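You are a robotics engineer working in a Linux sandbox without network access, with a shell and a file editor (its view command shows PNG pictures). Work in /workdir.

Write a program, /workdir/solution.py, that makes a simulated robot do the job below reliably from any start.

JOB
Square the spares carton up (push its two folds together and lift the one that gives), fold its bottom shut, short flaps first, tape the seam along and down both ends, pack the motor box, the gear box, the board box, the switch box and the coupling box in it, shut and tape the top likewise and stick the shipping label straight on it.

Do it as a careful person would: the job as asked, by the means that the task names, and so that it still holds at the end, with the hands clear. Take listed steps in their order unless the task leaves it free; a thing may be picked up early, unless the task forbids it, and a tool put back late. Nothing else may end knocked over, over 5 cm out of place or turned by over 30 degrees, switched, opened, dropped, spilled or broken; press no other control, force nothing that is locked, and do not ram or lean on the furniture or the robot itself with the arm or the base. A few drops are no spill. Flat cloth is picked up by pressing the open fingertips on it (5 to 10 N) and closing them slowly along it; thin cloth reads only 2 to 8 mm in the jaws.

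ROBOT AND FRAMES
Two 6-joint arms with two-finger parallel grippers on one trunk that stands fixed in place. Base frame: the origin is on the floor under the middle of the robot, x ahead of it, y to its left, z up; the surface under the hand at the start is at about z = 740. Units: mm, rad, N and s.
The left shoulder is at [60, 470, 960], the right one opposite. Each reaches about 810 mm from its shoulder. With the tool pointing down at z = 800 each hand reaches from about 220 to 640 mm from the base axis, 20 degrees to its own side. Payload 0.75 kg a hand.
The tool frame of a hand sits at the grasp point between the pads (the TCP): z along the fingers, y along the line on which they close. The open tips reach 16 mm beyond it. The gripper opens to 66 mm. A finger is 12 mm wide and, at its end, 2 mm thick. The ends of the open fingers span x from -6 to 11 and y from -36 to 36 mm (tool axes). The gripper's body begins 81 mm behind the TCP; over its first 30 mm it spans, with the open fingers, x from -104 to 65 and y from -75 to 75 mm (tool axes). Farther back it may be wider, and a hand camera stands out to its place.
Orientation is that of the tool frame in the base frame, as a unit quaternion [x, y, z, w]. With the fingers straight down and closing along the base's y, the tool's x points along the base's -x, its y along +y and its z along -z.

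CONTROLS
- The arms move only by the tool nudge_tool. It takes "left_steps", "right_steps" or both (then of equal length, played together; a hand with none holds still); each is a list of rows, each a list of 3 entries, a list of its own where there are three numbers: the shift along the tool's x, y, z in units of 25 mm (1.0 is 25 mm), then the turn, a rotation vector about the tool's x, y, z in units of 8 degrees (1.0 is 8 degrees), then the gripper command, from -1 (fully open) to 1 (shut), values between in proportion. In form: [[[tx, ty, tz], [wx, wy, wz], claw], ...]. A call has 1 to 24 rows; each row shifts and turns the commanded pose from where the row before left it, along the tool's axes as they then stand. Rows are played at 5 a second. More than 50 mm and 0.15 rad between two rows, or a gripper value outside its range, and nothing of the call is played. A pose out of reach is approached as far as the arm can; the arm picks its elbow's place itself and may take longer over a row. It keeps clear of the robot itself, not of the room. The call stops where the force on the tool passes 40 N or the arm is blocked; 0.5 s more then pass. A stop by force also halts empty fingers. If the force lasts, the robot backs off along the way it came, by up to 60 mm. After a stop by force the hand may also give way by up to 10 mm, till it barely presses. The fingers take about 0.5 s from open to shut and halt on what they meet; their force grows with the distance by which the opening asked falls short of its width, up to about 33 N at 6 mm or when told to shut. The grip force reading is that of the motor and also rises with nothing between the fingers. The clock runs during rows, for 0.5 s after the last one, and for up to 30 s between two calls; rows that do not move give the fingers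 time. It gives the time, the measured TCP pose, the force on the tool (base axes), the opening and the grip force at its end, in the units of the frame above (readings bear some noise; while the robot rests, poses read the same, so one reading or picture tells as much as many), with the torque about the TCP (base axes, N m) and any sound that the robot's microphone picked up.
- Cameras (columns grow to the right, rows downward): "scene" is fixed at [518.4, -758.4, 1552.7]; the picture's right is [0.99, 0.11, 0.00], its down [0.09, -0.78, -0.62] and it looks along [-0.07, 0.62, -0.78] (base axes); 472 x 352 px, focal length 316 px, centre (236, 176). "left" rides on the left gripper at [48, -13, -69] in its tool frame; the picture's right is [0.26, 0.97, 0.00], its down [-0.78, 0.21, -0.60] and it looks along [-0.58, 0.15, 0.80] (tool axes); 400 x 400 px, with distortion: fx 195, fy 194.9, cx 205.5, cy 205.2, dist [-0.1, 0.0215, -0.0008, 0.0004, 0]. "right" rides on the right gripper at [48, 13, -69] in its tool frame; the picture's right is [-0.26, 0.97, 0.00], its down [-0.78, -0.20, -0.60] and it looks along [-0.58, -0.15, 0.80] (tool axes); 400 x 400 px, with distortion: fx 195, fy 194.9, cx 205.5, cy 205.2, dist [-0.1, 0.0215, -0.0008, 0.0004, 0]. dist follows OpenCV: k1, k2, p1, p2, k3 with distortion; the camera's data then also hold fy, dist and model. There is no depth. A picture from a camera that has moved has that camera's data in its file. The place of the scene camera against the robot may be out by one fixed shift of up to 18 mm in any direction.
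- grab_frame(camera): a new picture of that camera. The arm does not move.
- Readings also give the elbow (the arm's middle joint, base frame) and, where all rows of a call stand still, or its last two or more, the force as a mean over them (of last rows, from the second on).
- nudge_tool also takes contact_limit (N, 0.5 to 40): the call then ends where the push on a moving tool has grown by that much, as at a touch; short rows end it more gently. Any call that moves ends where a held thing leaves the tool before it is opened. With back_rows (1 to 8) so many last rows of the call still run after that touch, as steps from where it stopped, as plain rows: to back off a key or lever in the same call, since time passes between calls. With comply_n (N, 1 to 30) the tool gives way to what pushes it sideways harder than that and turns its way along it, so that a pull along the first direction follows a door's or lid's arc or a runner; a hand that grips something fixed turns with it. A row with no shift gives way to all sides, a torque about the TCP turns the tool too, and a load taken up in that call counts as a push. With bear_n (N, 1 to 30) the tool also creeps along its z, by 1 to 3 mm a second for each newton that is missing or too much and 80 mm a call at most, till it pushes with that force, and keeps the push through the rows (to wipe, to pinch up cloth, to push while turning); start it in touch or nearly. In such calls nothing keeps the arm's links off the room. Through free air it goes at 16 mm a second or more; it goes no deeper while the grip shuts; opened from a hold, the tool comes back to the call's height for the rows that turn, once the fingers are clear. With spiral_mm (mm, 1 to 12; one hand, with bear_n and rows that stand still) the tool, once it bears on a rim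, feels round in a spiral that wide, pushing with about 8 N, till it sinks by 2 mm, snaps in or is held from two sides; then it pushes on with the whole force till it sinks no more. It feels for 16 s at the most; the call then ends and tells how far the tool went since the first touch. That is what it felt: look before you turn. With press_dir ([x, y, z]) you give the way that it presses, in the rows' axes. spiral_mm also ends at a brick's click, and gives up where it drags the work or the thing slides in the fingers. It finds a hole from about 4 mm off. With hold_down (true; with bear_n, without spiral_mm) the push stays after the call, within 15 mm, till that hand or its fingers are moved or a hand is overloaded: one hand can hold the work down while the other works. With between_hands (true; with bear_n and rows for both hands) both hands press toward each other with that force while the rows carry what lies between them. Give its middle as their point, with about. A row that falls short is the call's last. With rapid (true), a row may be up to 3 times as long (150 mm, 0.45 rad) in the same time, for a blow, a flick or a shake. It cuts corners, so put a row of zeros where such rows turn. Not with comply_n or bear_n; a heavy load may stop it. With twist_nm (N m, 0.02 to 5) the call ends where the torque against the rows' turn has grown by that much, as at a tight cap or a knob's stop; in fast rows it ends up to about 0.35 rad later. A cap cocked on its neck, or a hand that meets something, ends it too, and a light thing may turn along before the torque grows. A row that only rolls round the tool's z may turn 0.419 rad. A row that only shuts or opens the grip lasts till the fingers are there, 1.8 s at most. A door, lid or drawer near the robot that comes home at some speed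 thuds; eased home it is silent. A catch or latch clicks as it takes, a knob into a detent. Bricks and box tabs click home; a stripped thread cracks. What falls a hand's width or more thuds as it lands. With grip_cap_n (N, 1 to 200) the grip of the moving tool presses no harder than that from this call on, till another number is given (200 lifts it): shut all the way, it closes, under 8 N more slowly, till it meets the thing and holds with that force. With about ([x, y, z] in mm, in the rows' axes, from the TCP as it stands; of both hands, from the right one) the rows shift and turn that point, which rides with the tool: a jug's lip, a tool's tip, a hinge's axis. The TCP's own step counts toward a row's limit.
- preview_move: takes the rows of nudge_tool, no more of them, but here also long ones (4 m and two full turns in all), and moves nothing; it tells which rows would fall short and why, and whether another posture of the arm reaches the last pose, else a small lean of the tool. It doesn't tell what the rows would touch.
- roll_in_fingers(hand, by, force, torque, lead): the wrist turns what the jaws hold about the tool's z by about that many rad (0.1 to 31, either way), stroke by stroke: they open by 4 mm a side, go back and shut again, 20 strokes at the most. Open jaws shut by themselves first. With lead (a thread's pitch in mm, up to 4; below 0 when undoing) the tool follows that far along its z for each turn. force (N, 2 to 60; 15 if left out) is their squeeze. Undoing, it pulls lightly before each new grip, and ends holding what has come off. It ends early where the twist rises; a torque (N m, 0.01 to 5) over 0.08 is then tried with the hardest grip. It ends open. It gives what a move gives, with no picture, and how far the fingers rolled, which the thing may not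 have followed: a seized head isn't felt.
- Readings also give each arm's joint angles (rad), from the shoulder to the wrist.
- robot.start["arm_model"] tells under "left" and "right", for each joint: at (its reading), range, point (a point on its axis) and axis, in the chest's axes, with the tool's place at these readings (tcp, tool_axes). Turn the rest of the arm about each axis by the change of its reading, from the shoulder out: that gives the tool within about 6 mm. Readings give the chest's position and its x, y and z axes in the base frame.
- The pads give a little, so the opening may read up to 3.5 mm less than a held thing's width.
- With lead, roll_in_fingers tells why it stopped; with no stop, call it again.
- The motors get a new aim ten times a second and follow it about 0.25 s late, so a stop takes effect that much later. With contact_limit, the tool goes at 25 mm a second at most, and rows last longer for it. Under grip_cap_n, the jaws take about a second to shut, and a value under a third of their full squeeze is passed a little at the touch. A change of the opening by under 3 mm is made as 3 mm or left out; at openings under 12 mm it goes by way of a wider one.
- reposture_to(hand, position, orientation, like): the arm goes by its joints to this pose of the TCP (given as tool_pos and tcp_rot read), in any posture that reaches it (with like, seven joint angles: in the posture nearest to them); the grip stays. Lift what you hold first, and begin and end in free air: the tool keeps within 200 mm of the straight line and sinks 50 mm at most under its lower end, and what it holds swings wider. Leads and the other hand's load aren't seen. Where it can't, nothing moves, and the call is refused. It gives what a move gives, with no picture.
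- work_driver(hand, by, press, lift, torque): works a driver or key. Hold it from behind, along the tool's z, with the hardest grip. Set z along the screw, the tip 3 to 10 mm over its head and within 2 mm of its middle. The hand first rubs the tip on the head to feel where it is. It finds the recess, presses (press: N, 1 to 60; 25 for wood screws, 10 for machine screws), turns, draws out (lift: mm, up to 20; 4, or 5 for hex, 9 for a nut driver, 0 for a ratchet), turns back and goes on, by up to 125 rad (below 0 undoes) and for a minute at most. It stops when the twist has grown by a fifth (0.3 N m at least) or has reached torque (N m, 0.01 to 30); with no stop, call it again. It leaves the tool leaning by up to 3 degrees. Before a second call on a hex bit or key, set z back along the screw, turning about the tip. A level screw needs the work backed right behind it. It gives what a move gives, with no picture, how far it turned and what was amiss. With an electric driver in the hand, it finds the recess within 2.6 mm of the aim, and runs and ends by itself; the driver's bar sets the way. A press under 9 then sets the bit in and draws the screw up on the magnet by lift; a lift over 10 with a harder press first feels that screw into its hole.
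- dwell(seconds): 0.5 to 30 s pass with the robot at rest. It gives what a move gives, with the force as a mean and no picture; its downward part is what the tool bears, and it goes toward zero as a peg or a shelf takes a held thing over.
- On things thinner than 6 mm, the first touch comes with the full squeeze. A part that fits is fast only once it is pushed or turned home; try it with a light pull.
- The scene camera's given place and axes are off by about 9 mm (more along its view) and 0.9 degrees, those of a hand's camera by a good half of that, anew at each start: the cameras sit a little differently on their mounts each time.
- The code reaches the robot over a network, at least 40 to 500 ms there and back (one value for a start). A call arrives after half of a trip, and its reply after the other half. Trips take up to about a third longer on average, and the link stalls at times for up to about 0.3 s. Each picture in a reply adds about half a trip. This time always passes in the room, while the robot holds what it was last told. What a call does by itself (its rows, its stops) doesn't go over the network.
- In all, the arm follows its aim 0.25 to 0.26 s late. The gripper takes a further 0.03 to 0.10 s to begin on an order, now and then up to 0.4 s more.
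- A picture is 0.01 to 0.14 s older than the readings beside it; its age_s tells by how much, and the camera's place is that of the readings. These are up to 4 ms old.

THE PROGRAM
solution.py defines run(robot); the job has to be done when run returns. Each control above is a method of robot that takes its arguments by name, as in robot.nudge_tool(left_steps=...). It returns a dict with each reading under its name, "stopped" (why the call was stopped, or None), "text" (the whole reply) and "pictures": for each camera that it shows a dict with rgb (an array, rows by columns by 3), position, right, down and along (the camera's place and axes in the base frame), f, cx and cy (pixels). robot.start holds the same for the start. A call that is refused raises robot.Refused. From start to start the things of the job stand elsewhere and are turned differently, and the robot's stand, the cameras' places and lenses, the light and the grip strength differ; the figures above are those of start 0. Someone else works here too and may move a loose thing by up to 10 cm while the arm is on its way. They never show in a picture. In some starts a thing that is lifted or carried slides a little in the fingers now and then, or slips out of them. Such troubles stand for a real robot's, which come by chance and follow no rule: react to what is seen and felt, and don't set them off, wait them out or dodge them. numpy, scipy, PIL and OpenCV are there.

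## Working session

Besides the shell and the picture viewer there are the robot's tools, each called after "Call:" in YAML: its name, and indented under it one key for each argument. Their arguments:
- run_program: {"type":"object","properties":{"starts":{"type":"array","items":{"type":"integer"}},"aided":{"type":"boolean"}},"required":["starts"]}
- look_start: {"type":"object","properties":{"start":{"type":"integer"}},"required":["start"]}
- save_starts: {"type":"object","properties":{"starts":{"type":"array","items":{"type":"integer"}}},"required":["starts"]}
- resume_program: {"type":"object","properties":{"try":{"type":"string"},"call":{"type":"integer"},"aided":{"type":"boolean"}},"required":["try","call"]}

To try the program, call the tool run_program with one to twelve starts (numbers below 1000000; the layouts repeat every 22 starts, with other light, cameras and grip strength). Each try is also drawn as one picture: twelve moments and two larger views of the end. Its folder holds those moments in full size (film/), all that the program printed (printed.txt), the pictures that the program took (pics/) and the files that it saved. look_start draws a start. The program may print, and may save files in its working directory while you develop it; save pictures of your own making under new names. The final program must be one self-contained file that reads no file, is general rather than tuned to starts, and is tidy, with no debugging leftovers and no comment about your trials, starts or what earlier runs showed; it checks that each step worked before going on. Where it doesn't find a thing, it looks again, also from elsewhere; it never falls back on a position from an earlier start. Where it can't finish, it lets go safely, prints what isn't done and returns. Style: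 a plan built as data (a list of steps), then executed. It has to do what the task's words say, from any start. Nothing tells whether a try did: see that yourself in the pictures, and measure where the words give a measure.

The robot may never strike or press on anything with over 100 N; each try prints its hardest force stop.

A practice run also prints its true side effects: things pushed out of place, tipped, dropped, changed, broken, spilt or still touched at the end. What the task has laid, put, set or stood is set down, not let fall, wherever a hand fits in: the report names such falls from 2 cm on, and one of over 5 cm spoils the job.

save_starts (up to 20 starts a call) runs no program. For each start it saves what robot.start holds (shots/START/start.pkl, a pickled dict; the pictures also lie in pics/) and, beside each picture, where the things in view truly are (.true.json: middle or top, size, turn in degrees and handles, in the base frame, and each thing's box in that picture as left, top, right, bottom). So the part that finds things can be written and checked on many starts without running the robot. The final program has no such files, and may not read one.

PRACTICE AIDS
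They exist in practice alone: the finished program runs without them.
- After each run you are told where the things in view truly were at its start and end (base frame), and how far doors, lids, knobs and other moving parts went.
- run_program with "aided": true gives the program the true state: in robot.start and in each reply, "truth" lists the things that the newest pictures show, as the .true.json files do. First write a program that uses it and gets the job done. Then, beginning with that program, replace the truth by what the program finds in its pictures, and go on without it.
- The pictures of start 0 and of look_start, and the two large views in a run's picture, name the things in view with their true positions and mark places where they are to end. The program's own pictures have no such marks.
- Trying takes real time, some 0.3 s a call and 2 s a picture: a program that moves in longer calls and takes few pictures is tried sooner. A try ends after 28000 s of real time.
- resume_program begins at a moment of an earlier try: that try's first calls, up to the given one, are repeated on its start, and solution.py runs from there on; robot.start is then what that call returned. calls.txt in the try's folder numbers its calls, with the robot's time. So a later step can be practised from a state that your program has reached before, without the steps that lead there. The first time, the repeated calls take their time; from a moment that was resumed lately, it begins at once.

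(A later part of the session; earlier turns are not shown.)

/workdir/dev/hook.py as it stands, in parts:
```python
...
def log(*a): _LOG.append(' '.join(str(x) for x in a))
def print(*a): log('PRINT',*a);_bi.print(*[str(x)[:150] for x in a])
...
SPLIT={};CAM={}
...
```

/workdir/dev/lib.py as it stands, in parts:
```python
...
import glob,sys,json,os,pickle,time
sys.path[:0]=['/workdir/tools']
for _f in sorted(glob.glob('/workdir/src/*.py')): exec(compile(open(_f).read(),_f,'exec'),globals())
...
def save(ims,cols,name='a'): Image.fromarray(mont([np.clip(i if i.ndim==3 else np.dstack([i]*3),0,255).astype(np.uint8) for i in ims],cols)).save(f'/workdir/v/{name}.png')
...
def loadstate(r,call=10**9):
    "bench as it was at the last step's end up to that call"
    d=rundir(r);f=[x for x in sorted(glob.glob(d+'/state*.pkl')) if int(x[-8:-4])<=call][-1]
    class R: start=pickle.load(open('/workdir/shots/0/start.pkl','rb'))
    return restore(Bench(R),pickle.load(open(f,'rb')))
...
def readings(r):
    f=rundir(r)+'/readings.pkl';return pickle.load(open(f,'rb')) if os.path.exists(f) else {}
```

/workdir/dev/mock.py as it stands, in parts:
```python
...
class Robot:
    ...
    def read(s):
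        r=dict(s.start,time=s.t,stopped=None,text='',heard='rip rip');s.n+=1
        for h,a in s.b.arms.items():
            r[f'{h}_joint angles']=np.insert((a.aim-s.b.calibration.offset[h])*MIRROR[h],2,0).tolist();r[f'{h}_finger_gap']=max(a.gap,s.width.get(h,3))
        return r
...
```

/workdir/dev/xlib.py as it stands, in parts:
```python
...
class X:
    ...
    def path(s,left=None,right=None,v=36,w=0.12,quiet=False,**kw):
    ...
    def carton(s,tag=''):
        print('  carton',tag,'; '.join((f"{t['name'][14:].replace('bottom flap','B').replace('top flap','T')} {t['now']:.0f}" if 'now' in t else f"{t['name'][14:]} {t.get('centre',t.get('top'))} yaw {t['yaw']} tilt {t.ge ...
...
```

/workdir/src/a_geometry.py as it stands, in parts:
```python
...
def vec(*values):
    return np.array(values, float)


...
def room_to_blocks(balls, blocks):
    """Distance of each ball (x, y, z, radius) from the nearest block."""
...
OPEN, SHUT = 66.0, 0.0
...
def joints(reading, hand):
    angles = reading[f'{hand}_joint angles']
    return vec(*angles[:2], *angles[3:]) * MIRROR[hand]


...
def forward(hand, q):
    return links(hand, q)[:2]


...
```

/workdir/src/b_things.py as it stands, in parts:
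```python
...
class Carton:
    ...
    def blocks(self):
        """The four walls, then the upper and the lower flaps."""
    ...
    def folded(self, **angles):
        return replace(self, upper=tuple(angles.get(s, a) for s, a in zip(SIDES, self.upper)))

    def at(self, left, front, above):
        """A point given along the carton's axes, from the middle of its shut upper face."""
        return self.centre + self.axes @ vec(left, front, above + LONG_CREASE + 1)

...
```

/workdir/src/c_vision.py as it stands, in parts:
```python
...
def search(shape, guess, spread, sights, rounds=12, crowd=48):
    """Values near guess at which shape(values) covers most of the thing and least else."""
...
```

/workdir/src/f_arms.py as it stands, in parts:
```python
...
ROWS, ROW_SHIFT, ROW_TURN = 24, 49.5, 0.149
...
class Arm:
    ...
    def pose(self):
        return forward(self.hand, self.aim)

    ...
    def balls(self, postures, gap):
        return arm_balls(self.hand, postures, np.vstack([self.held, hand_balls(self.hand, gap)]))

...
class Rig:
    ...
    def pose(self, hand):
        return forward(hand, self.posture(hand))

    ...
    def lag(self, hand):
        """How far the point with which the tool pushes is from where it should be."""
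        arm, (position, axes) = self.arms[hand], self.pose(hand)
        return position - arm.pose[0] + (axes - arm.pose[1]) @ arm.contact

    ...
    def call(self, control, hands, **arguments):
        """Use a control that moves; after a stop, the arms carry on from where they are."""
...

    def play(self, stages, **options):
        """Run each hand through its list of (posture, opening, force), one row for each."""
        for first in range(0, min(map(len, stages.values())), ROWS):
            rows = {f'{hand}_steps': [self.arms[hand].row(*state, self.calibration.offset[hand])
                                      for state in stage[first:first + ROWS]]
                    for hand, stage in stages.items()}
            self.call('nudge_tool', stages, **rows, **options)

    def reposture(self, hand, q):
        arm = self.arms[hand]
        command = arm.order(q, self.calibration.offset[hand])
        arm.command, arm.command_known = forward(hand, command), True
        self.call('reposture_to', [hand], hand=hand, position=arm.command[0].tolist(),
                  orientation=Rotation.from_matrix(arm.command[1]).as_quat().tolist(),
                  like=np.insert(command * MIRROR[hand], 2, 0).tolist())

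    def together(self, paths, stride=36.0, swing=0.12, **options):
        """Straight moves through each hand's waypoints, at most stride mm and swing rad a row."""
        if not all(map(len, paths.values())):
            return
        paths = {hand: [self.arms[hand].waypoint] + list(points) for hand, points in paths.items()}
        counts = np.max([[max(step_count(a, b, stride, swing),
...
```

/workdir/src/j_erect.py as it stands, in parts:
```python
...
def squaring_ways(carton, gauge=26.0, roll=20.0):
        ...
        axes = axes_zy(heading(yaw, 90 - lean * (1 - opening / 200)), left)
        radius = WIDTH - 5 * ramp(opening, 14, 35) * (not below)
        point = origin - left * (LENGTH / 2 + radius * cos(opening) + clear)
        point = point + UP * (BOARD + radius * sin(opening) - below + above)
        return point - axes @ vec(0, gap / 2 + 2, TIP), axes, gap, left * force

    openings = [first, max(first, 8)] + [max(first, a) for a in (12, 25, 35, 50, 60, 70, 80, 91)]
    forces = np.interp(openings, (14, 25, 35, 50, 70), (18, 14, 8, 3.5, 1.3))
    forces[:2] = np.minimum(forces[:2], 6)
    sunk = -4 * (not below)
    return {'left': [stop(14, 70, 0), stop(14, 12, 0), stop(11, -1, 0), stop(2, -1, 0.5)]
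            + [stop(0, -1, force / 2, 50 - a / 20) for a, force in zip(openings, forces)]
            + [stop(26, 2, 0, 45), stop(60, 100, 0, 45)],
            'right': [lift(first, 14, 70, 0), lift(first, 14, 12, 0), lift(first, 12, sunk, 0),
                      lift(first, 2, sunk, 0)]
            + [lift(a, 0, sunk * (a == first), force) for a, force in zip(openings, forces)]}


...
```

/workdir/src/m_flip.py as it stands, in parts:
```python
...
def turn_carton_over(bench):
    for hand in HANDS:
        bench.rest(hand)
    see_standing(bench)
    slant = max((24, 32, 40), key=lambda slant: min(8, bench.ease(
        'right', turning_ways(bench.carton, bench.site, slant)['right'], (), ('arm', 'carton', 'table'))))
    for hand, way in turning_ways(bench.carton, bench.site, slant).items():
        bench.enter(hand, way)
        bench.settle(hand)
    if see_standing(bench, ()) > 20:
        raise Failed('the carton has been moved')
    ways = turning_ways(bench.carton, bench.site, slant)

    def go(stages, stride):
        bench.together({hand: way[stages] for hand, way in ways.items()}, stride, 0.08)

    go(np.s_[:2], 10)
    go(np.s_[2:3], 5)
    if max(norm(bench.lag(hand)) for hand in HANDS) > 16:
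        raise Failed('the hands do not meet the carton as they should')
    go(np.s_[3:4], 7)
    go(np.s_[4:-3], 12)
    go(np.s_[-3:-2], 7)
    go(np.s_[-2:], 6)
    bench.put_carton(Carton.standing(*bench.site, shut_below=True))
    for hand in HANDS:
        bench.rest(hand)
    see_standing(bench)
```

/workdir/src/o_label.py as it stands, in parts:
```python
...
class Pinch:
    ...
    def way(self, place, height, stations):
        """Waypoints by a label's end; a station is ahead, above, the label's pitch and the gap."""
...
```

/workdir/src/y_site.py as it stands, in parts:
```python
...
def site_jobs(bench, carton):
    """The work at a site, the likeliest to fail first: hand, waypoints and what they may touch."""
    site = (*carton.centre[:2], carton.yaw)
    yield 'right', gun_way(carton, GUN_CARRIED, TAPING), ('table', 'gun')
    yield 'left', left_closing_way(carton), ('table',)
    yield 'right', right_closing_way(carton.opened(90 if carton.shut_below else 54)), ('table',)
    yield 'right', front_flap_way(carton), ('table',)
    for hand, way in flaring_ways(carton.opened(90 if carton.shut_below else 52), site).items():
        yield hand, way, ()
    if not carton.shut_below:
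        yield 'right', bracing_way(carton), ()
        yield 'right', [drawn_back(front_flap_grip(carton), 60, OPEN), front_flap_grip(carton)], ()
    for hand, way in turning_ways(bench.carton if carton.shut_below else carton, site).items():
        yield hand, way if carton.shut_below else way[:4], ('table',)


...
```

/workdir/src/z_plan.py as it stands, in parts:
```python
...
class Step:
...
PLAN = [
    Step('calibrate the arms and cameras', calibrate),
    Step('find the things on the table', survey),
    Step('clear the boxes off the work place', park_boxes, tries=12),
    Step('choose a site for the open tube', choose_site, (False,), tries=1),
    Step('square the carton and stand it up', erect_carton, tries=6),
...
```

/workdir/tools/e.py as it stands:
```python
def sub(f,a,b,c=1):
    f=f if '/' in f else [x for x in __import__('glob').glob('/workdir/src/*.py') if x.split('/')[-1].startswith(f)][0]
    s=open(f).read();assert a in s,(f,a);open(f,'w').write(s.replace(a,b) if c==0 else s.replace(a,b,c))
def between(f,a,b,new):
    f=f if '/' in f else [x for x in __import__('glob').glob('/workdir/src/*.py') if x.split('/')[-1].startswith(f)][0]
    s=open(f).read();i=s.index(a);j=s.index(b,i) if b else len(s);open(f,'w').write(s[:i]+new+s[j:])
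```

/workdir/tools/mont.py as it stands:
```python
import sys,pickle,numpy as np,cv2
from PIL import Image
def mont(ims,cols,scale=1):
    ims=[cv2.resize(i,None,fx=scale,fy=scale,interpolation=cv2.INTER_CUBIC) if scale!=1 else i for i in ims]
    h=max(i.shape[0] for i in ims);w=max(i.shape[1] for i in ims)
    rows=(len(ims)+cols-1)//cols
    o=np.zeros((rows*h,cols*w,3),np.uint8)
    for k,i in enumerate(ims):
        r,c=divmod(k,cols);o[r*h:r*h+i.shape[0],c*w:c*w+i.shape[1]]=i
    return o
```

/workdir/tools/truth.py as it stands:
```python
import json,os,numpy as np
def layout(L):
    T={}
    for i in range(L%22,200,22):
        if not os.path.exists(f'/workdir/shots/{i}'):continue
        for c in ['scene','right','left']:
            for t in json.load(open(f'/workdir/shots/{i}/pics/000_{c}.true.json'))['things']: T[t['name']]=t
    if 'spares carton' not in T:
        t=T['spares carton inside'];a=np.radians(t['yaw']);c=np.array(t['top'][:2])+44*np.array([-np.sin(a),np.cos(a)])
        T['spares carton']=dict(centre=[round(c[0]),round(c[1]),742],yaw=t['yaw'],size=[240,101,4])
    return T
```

```bash
cd /workdir && cat > /tmp/c1.py <<'E'
exec(open('/workdir/dev/lib.py').read())
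import re
for d in sorted(glob.glob('/workdir/runs/10[45]_start*')):
    run=os.path.basename(d);log=open(d+'/log.txt').read();R=readings(run)
    for m in re.finditer(r'#(\d+) t\d+ fold_front_flap:\d+ \| r[^\n]*\n#(\d+) t\d+ fold_front_flap:\d+ \| r lag(\S+) .*?est(\S+).*?see (\[.*?\]) -> (\[.*?\])',log,re.S):
        n0,n1=int(m[1]),int(m[2]);b=loadstate(run,n0);c=b.carton
        q=joints(R[n0],'left')+b.calibration.offset['left'];B=b.arms['left'].balls(q,0)
        rooms=[round(room_to_blocks(B,[c.folded(front=a).blocks()[6]]).min()) for a in (0,10,20,30,45,60,75)]
        dl=(vec(*R[n1]['left_tool_pos'])-R[n0]['left_tool_pos'])@c.axes
        a,z=[np.array(x.strip('[]').split(),float) for x in (m[5],m[6])]
        T={t['name'][14:]:t.get('now') for t in R[n0-2].get('truth',[]) or []}
        print(run,'top' if c.shut_below else 'bot',rooms,'L at',(forward('left',q)[0]-c.at(0,0,0))@c.axes,'moved',dl,'carton',(vec(*(z-a)[:2],0)@c.axes)[:2],[T.get(k) for k in('left bottom flap','right bottom flap','back bottom flap','right wall')])
E
python /tmp/c1.py
```

```text
104_start15 bot [55, 41, 28, 20, 21, 19, 18] L at [ 70.  -31.7  16.1] moved [ -0.3 -13.8  -0.9] carton [  3.2 -16.4] [90.0, 90.0, 90.3, 88.3]
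104_start15 top [65, 52, 40, 32, 30, 26, 24] L at [ 77.5 -36.8  17.8] moved [ 0.1 -0.2 -0.1] carton [-1.1  1.2] [None, 89.7, 90.0, 88.0]
104_start17 bot [64, 50, 37, 28, 26, 27, 25] L at [ 68.1 -37.3  18.1] moved [0.4 0.  0. ] carton [ 1.  -1.3] [90.0, None, 90.3, 88.3]
104_start17 top [62, 49, 37, 30, 29, 24, 22] L at [ 76.6 -34.7  18.9] moved [ 0.1  0.  -0.1] carton [0.9 0. ] [89.7, None, 90.0, None]
105_start10 bot [43, 29, 17, 11, 17, 7, 5] L at [ 67.1 -18.2  13.4] moved [ -0.5 -10.3  -0.9] carton [  0.1 -10.4] [90.0, 90.0, 90.3, 87.9]
105_start12 bot [54, 40, 28, 19, 20, 19, 17] L at [ 66.7 -30.4  15.9] moved [ -0.1 -16.8  -1.6] carton [  0.8 -20. ] [90.0, 90.0, 90.3, 88.1]
105_start12 top [70, 56, 44, 35, 31, 31, 28] L at [ 74.5 -40.6  17. ] moved [-0.  -0.2 -0.1] carton [-1.1 -2.2] [89.7, None, 90.0, None]
105_start13 bot [44, 31, 20, 16, 22, 8, 8] L at [ 70.7 -20.   17.9] moved [  0.1 -15.3  -1.2] carton [ -0.2 -18.2] [90.0, 90.0, 90.3, 88.1]
105_start13 top [69, 56, 44, 36, 33, 30, 28] L at [ 75.8 -39.2  18.7] moved [ 0.2  0.1 -0.1] carton [ 0.7 -1.4] [None, 89.7, 90.0, 88.0]
105_start14 bot [53, 40, 29, 24, 27, 14, 13] L at [ 78.4 -25.3  17.7] moved [ -1.  -13.7  -0.8] carton [  1.9 -14. ] [90.0, 90.0, 90.3, 87.8]
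105_start19 bot [46, 32, 22, 16, 21, 8, 7] L at [ 74.2 -21.   14.8] moved [ -1.1 -34.9  -2.6] carton [ -6.  -55.2] [90.0, 90.0, 90.3, 87.9]
105_start4 bot [41, 28, 18, 14, 19, 3, 4] L at [ 72.  -15.4  16.9] moved [  0.4 -14.1  -0.7] carton [  0.9 -12. ] [90.0, 90.0, 90.3, 89.2]
105_start4 top [64, 50, 39, 32, 31, 24, 22] L at [ 77.3 -33.9  19.1] moved [ 0.   0.  -0.1] carton [-1.   1.2] [89.7, 89.7, 90.0, 89.2]
105_start8 bot [44, 31, 19, 14, 19, 7, 7] L at [ 68.  -19.   16.3] moved [ -0.5 -13.4  -0.9] carton [-1.7 -4.8] [90.0, 90.0, 90.3, 87.8]
```

```bash
cd /workdir && cat dev/mk.py; ls -t dev/*.py | head -8; cat dev/x12.py | head -30; grep -l "PLAN\[:\]" dev/*.py | tail -3; cat dev/mock.py | head -70
```

```text
"python dev/mk.py [experiment.py]: builds solution.py; with an argument, the logging hook and the experiment are appended"
import glob,sys,pickle,os,json
src=''.join(open(f).read() for f in sorted(glob.glob('/workdir/src/*.py')))
if len(sys.argv)>1:
    if not os.path.exists('/workdir/dev/starts.json'):
        json.dump({s:pickle.load(open(f'/workdir/shots/{s}/start.pkl','rb'))['pictures']['scene']['position'] for s in range(80)},open('/workdir/dev/starts.json','w'),default=list)
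    res=None
    if len(sys.argv)>2:
        import base64,zlib
        res=(int(sys.argv[3]),base64.b64encode(zlib.compress(open(sorted(glob.glob(f'/workdir/runs/{sys.argv[2]}*/state{int(sys.argv[3]):04d}.pkl'))[0],'rb').read())).decode())
    src+=f'\n\nRESUME={res!r}'
    src+='\n\nSTARTS='+open('/workdir/dev/starts.json').read()+'\n'+open('/workdir/dev/hook.py').read()+open(sys.argv[1]).read()
compile(src,'solution.py','exec');open('/workdir/solution.py','w').write(src);print(len(src.split('\n')),'lines')
dev/mock.py
dev/x13.py
dev/x15.py
dev/x14.py
dev/x12.py
dev/x11.py
dev/x10.py
dev/x9.py
def back_off(b): pass
_sl=see_laid_label
def see_laid_label(b):
    g=b.label;_sl(b);t=_TRUTH['shipping label'];log(f'  #{_N[0]} label',g,'->',b.label,'truth',t['centre'],t['yaw']+90,t['foot_top_z'])
def snap(s,what='spares',camera='scene'):
    x=s.robot.grab_frame(camera=camera);log(f'    snap {_N[0]}:',_truth(x,what)[:80],[v for k,v in _TRUTH.get('shipping label',{}).items() if k in('centre','yaw','tilt','foot_top_z')])
SPLIT['lay_label']=1;SPLIT['go']=4
def site(b): b.site=vec(450,-195,122)
PLAN[:]=[Step('lay',lay_label,tries=1),Step('rub',rub_label,tries=1),Step('s',site),Step('flip',turn_carton_over,tries=1)]
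dev/x7.py
dev/x8.py
dev/x9.py
"kinematic dry run: the robot goes where it is told, vision returns the guess"
import sys;sys.path.insert(0,'/workdir/dev')
import lib
from lib import *
from truth import layout
ALL=pickle.load(open('/tmp/all.pkl','rb'))
class Refused(Exception): pass
class Robot:
    Refused=Refused
    def __init__(s,st): s.start=pickle.load(open(f'/workdir/shots/{st}/start.pkl','rb'));s.t=0;s.n=0;s.rep=0
    def read(s):
        r=dict(s.start,time=s.t,stopped=None,text='',heard='rip rip');s.n+=1
        for h,a in s.b.arms.items():
            r[f'{h}_joint angles']=np.insert((a.aim-s.b.calibration.offset[h])*MIRROR[h],2,0).tolist();r[f'{h}_finger_gap']=max(a.gap,s.width.get(h,3))
        return r
    width={}
    def nudge_tool(s,**k):
        n=max(len(v) for kk,v in k.items() if kk.endswith('steps'));s.t+=n*.2+.8
        for h,a in s.b.arms.items():
            if f'{h}_steps' in k:
                assert 1<=len(k[f'{h}_steps'])<=24
                d=norm(a.command[0]-a.pose[0])
                if d>55: print('   command',round(d),'off',h)
        return s.read()
    def reposture_to(s,**k): s.t+=2.2;s.rep+=1;return s.read()
    def grab_frame(s,**k): s.t+=.3;return s.read()
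def see(s,make,guess,spread,*a,**k): s.put_carton(make(vec(*guess)));s.robot.t+=.5;return vec(*guess)
Bench.see_carton=see
Bench.see_box=lambda s,*a:True
Rig.look=lambda s,*c:None
_take=take_box
def take_box(b,h,n,c): b.robot.width={h:c.width-1};_take(b,h,n,c)
lib.take_box=take_box
_carry=carry_box
def carry_box(b,*a): _carry(b,*a);b.robot.width={}
lib.carry_box=carry_box
def _lg(b): b.robot.width={'right':21};return 0
lib.see_lying_gun=_lg;lib.see_held_gun=lambda b:hold_gun(b.arms['right'],b.gun_grip)
_ret=return_gun
def return_gun(b): _ret(b);b.robot.width={}
for _s in PLAN:
    if _s.action is _ret: _s.action=return_gun
lib.bare_stretches=lambda b:[b.peek(b.carton.at(s*120,0,0),130,h,unit(s*b.carton.axes[:,0]+unit((SHOULDER[h]-b.carton.at(s*120,0,0))*(1,1,0))),200) or print('peek',h,(b.arms[h].pose[0]-b.carton.at(s*120,0,0))@b.carton.axes) or b.rest(h) for h,s in zip(HANDS,(1,-1))] and []
lib.see_fed_label=lib.see_laid_label=lambda b:None
def bench(st):
    r=Robot(st);b=r.b=Bench(r);b.__dict__.update(copy.deepcopy(ALL[st]));b.things.pop('unseen',None)
    c=layout(st)['spares carton'];b.put_carton(Carton.lying(*c['centre'][:2],c['yaw']+180,2));b.gun_home=b.gun
    for h in HANDS: b.rest(h)
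    return b
if os.path.exists('/workdir/dev/mock2.py'): exec(open('/workdir/dev/mock2.py').read())
if __name__=='__main__':
  for st in map(int,sys.argv[1:]) if sys.argv[1:] else ALL:
    b=bench(st);out=[]
    for step in PLAN[2:]:
        t,c=b.robot.t,time.time()
        try: step.action(b,*step.arguments)
        except Failed as e:
            import traceback;out.append(f'FAILED {step.purpose}: {e} '+' '.join(f'{f.name}:{f.lineno}' for f in traceback.extract_tb(e.__traceback__)[1:]));break
        out.append('%s %.0f/%.0f'%(step.action.__name__[:5],b.robot.t-t,time.time()-c))
    print(st,*out,'| total %.0f calls %d rep %d'%(b.robot.t,b.robot.n,b.robot.rep))
```

```bash
cd /workdir && cat > /tmp/e2.py <<'E'
import sys;sys.path.insert(0,'/workdir/tools')
from e import *
between('f_',"    def play(self, stages","    def reposture(",'''    def play(self, stages, **options):
        """Run each hand through its list of (posture, opening, force), one row for each.

        Card that leaves open fingers stops a call like a lost load; such a call is carried on.
        """
        first = 0
        while first < min(map(len, stages.values())):
            rows = {f'{hand}_steps': [self.arms[hand].row(*state, self.calibration.offset[hand])
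                                      for state in stage[first:first + ROWS]]
                    for hand, stage in stages.items()}
            try:
                self.call('nudge_tool', stages, **rows, **options)
                first += ROWS
            except Slipped as stop:
                row = re.search(r'row (\\d+)', str(stop))
                first += int(row[1]) - 1 if row else 0
                if any(len(self.arms[hand].held) or stage[first][1] == SHUT
                       for hand, stage in stages.items()):
                    raise

''')
sub('j_',"""    forces[:2] = np.minimum(forces[:2], 6)
""","""    forces[:2] = np.minimum(forces[:2], 6)
""")
sub('m_',"    slant = max(","    slant = max(")
sub('y_',"yield hand, way if carton.shut_below else way[:4], ('table',)","yield hand, way[3:] if carton.shut_below else way[:4], ('table',)")
E
python /tmp/e2.py; head -22 src/a_geometry.py; cat > dev/x16.py <<'E'
SPLIT['fold_front_flap']=1
def back_off(b): pass
PLAN[:]=[Step('front',fold_front_flap,tries=1)]
_snap0=snap
def snap(s,what='spares',camera='scene'):
    _snap0(s);log('      L',(s.pose('left')[0]-s.carton.at(0,0,0))@s.carton.axes,'R',(s.pose('right')[0]-s.carton.at(0,0,0))@s.carton.axes,vec(*s.reading['right_contact_force'])@s.carton.axes)
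CAM['right']='right'
E
```

```text
"""Erect, tape, pack, close and label the spares carton with two arms.

Lengths are in mm. Joint angles are in rad, all other angles in degrees.
A pose is (position, axes), with the frame's axes as the columns of a matrix.
"""
import copy
import itertools
from dataclasses import dataclass, replace

import cv2
import numpy as np
from scipy.ndimage import map_coordinates, uniform_filter1d
from scipy.optimize import least_squares
from scipy.spatial.transform import Rotation

HANDS = ('left', 'right')
OTHER = {'left': 'right', 'right': 'left'}
TABLE = 740.0
UP = np.array([0.0, 0.0, 1.0])
SIGNS = np.array(list(itertools.product((-1.0, 1.0), repeat=3)))
LATTICE = np.array(list(itertools.product((-1.0, 0.0, 1.0), repeat=3)))
```

```bash
cd /workdir && sed -i 's/^import itertools$/import itertools\nimport re/' src/a_geometry.py && python dev/mk.py dev/x16.py 105_start19 270
```

```text
3029 lines
```

Call:
resume_program:
  try: "105_start19"
  call: 270
  aided: true

```text
start 19: the program ran to its end; ended at 480 s after 39 calls; force stops 0; side effects: sc carton left bottom is still touched; sc carton back bottom is still touched; picture: runs/106_start19/film.png
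truly, at the start (base frame, mm): spares carton middle [345.0, -236.0, 742.0], turned -78.0 degrees; motor box middle [358.0, -41.0, 763.0], turned -172.0 degrees; spares carton inside top [301.0, -246.0, 828.0], turned -78.0 degrees; gear box middle [357.0, 41.0, 756.0], turned 163.0 degrees; board box middle [602.0, -54.0, 751.0], turned -10.0 degrees; switch box middle [373.0, 163.0, 753.0], turned 165.0 degrees; coupling box middle [475.0, 55.0, 755.0], turned 8.0 degrees; shipping label middle [590.0, 90.0, 815.0], turned -74.0 degrees; spares carton back wall middle [380.0, -403.0, 752.0], turned to 178.0 degrees (shut 90.0, open 0.0); spares carton left wall middle [338.0, -202.0, 749.0], turned to 2.0 degrees (shut 90.0, open 0.0); spares carton front bottom flap middle [253.0, -256.0, 742.0], turned to 0.0 degrees (shut 90.0, open 0.0); spares carton back bottom flap middle [289.0, -422.0, 752.0], turned to 0.0 degrees (shut 90.0, open 0.0); spares carton left bottom flap middle [250.0, -221.0, 749.0], turned to 0.0 degrees (shut 90.0, open 0.0); spares carton right wall middle [388.0, -437.0, 745.0], turned to 2.0 degrees (shut 90.0, open 0.0); spares carton front top flap middle [437.0, -217.0, 742.0], turned to 0.0 degrees (shut 90.0, open 0.0); spares carton right bottom flap middle [300.0, -456.0, 745.0], turned to -0.0 degrees (shut 90.0, open 0.0)
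truly, at the end (base frame, mm): spares carton middle [412.0, -235.0, 877.0], turned -41.0 degrees; motor box middle [315.0, -801.0, 763.0], turned 129.0 degrees; spares carton inside top [469.0, -168.0, 919.0], turned -41.0 degrees; gear box middle [421.0, -788.0, 756.0], turned -41.0 degrees; switch box middle [418.0, -893.0, 753.0], turned 131.0 degrees; coupling box middle [327.0, -919.0, 755.0], turned -58.0 degrees; shipping label middle [590.0, 90.0, 815.0], turned -74.0 degrees; spares carton left bottom flap middle [410.0, -120.0, 917.0], turned to 95.3 degrees (shut 90.0, open 0.0); spares carton front bottom flap middle [414.0, -232.0, 970.0], turned to 1.6 degrees (shut 90.0, open 0.0); spares carton left wall middle [378.0, -92.0, 874.0], turned to 87.8 degrees (shut 90.0, open 0.0); spares carton back bottom flap middle [502.0, -139.0, 924.0], turned to 90.3 degrees (shut 90.0, open 0.0); spares carton left top flap middle [378.0, -94.0, 784.0], turned to 1.6 degrees (shut 90.0, open 0.0); spares carton back wall middle [530.0, -108.0, 873.0], turned to 92.2 degrees (shut 90.0, open 0.0); spares carton right bottom flap middle [532.0, -220.0, 921.0], turned to 90.0 degrees (shut 90.0, open 0.0); spares carton front top flap middle [410.0, -237.0, 783.0], turned to -1.2 degrees (shut 90.0, open 0.0); spares carton back top flap middle [520.0, -119.0, 781.0], turned to 17.4 degrees (shut 90.0, open 0.0)
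truly, parts that move: spares carton back wall turns from 90 (shut) to 0 (open) degrees: 178 at the start, 49.6 to 178 on the way, 92.2 at the end; spares carton left wall turns from 90 (shut) to 0 (open) degrees: 2 at the start, 2 to 130.4 on the way, 87.8 at the end; spares carton front bottom flap turns from 90 (shut) to 0 (open) degrees: 0 at the start, -8.1 to 9.7 on the way, 1.6 at the end; spares carton back bottom flap turns from 90 (shut) to 0 (open) degrees: 0 at the start, -8.8 to 90.3 on the way, 90.3 at the end; spares carton left bottom flap turns from 90 (shut) to 0 (open) degrees: 0 at the start, -0.3 to 102.6 on the way, 95.3 at the end; spares carton right wall turns from 90 (shut) to 0 (open) degrees: 2 at the start, 2 to 130.4 on the way, 87.7 at the end; spares carton front top flap turns from 90 (shut) to 0 (open) degrees: 0 at the start, -4.2 to 1.4 on the way, -1.2 at the end; spares carton right bottom flap turns from 90 (shut) to 0 (open) degrees: -0 at the start, -1.6 to 113 on the way, 90 at the end
done
```

```bash
cd /workdir; cut -c1-200 runs/106_start19/log.txt; python - <<'E'
exec(open('/workdir/dev/lib.py').read())
R=readings('106_start19');ims=[]
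for n in range(274,296):
    for c,p in R[n]['pictures'].items():
        im=cv2.imdecode(p['rgb'],1)
        if c=='scene': im=im[30:260,130:400]
        ims.append(cv2.resize(im,(330,280)))
save(ims[2:14],4)
E
```

```text
START 19
resumed; lags [array([-9.9, -1.1, -2.4]), array([ 2.3, -2.5, -0.1])]
== front () call 270 t458
#272 t462 fold_front_flap:2231 | r lag(1,-1,0) r0 g0.0 F(0,0,0) est(1,2,-2) rd3
    snap 273:  [354, -248, 877] y-54.0 t90; backB 90; backT 3; backW 92; frontB -6; leftB 90; leftW 88; rightB 90; rightW 88
      L [ 74.2 -21.   14.8] R [-31.2 132.5  73.4] [-0.8 -0.4  3.2]
#275 t464 fold_front_flap:2232 | r lag(2,-2,-2) r0 g0.0 F(0,0,0) est(0,2,-2) rd7
    snap 276:  [354, -248, 877] y-54.0 t90; backB 90; frontB -6; frontT -3; leftB 90; leftW 88; rightB 90; rightW 88
      L [ 74.2 -21.   16.1] R [-29.7 111.7  81.6] [ 0.9  6.5 -2.4]
#278 t465 fold_front_flap:2232 | r lag(3,-2,-1) r0 g0.0 F(2,1,-1) est(1,2,-2) rd8
    snap 279:  [354, -247, 877] y-54.0 t90; backB 90; backT 4; backW 92; frontB -3; leftB 90; leftW 88; rightB 90; rightW 88
      L [ 74.  -22.4  16.1] R [-29.1  95.1  85. ] [ 0.6  7.9 -2.8]
#281 t466 fold_front_flap:2232 | r lag(2,-3,-2) r0 g0.0 F(2,1,-2) est(2,3,-3) rd10
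    snap 282:  [362, -242, 876] y-54.0 t90; backB 90; backT 9; frontB 3; frontT -4; leftB 90; leftW 88; rightB 90; rightW 88
      L [ 74.3 -31.4  14.6] R [-28.8  77.4  82. ] [ 0.7 10.1 -0.3]
#284 t468 fold_front_flap:2232 | r lag(2,-5,-3) r1 g0.0 F(2,1,-2) est(2,4,-3) rd10
    snap 285:  [370, -239, 877] y-53.0 t91; backB 90; backT 13; frontB 10; frontT -3; leftB 90; leftW 88; rightB 90; rightW 88
      L [ 74.  -39.3  14.4] R [-30.2  61.6  72.5] [ 0.2 10.   0.8]
#287 t469 fold_front_flap:2232 | r lag(1,-6,-4) r1 g0.0 F(1,1,-3) est(2,4,-2) rd12
    snap 288:  [384, -237, 877] y-50.0 t91; backB 90; backT 17; frontB 10; frontT -3; leftB 90; leftW 88; rightB 90; rightW 88
      L [ 73.1 -47.7  13.9] R [-30.8  49.3  58.8] [ 1.1 11.9  1.4]
#290 t471 fold_front_flap:2232 | r lag(1,-7,-5) r1 g0.0 F(1,1,-4) est(2,4,-2) rd12
    snap 291:  [398, -236, 877] y-45.0 t91; backB 90; frontB 9; frontT -2; leftB 90; leftT 2; leftW 88; rightB 90; rightW 88
      L [ 72.8 -52.9  13.8] R [-31.5  40.3  42.3] [-0.2 12.1  2.1]
#293 t472 fold_front_flap:2232 | r lag(0,-8,-8) r1 g0.0 F(1,0,-4) est(3,5,-3) rd10
    snap 294:  [407, -236, 877] y-42.0 t91; backB 90; backW 92; frontB 5; frontT -2; leftT 3; leftW 88; rightB 90; rightW 88
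      L [ 72.9 -57.   13.5] R [-32.1  37.7  23.2] [-2.8  5.5  7.7]
#296 t474 fold_front_flap:2232 | r lag(-1,-7,-10) r1 g0.0 F(0,0,-5) est(1,2,-1) rd4
    snap 297:  [410, -236, 876] y-41.0 t91; backB 90; frontB 2; frontT -2; leftT 2; leftW 88; rightB 90; rightW 88
      L [ 72.9 -57.   13.5] R [-29.9  37.4   4.4] [-0.5  2.8  3.1]
#299 t475 fold_front_flap:2234 | l lag(-1,4,-7) r2 g60.0 F(0,0,-10) est(4,-7,-10) rd18
    snap 300:  [409, -235, 877] y-41.0 t91; backB 90; leftW 88; rightB 90; rightW 88
      L [80.7 -6.7 17. ] R [-27.2  37.9   3.6] [-0.8  4.9  1.7]
#301 t477 fold_front_flap:2234 | l lag(0,4,-9) r2 g60.2 F(0,0,-15) est(2,-5,-14) rd22
    snap 302:  [409, -235, 876] y-41.0 t91; backB 90; leftW 88; rightB 90; rightW 88
      L [80.  -3.1  9.5] R [-27.2  37.9   3.6] [-0.8  4.2  1.3]
#303 t478 fold_front_flap:2235 | r lag(-2,-3,-5) r1 g0.0 F(0,0,0) est(1,2,1) rd7
    snap 304:  [410, -235, 876] y-41.0 t91; backB 90; frontB 2; leftW 88; rightB 90; rightW 88
      L [79.4 -3.4 10.1] R [-26.2  35.8  29.4] [ 0.4  1.6 -7.3]
#306 t480 fold_front_flap:2236 | r lag(0,0,-1) r0 g0.0 F(0,0,0) est(0,0,-1) rd5
    snap 307:  [412, -235, 877] y-41.0 t91; backB 90; backW 92; frontB 2; leftT 2; leftW 88; rightB 90; rightW 88
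      L [79.6 -2.3  8.8] R [-25.7  32.3 102.8] [-0.6 -0.8 -4.6]
  #309 see [ 428.5 -195.   125.7   90. ] -> [ 474.7 -169.3  139.4   90. ] front [ 418.1 -235.3  877.5] | truth  [412, -235, 877] y-41.0 t91; backB 90; backT 17; backW 92; frontB 2; leftB 95; leftT 2; 
   cpu 1 site [ 432.  -203.1  127.1]
MARK 309
PRINT done
```

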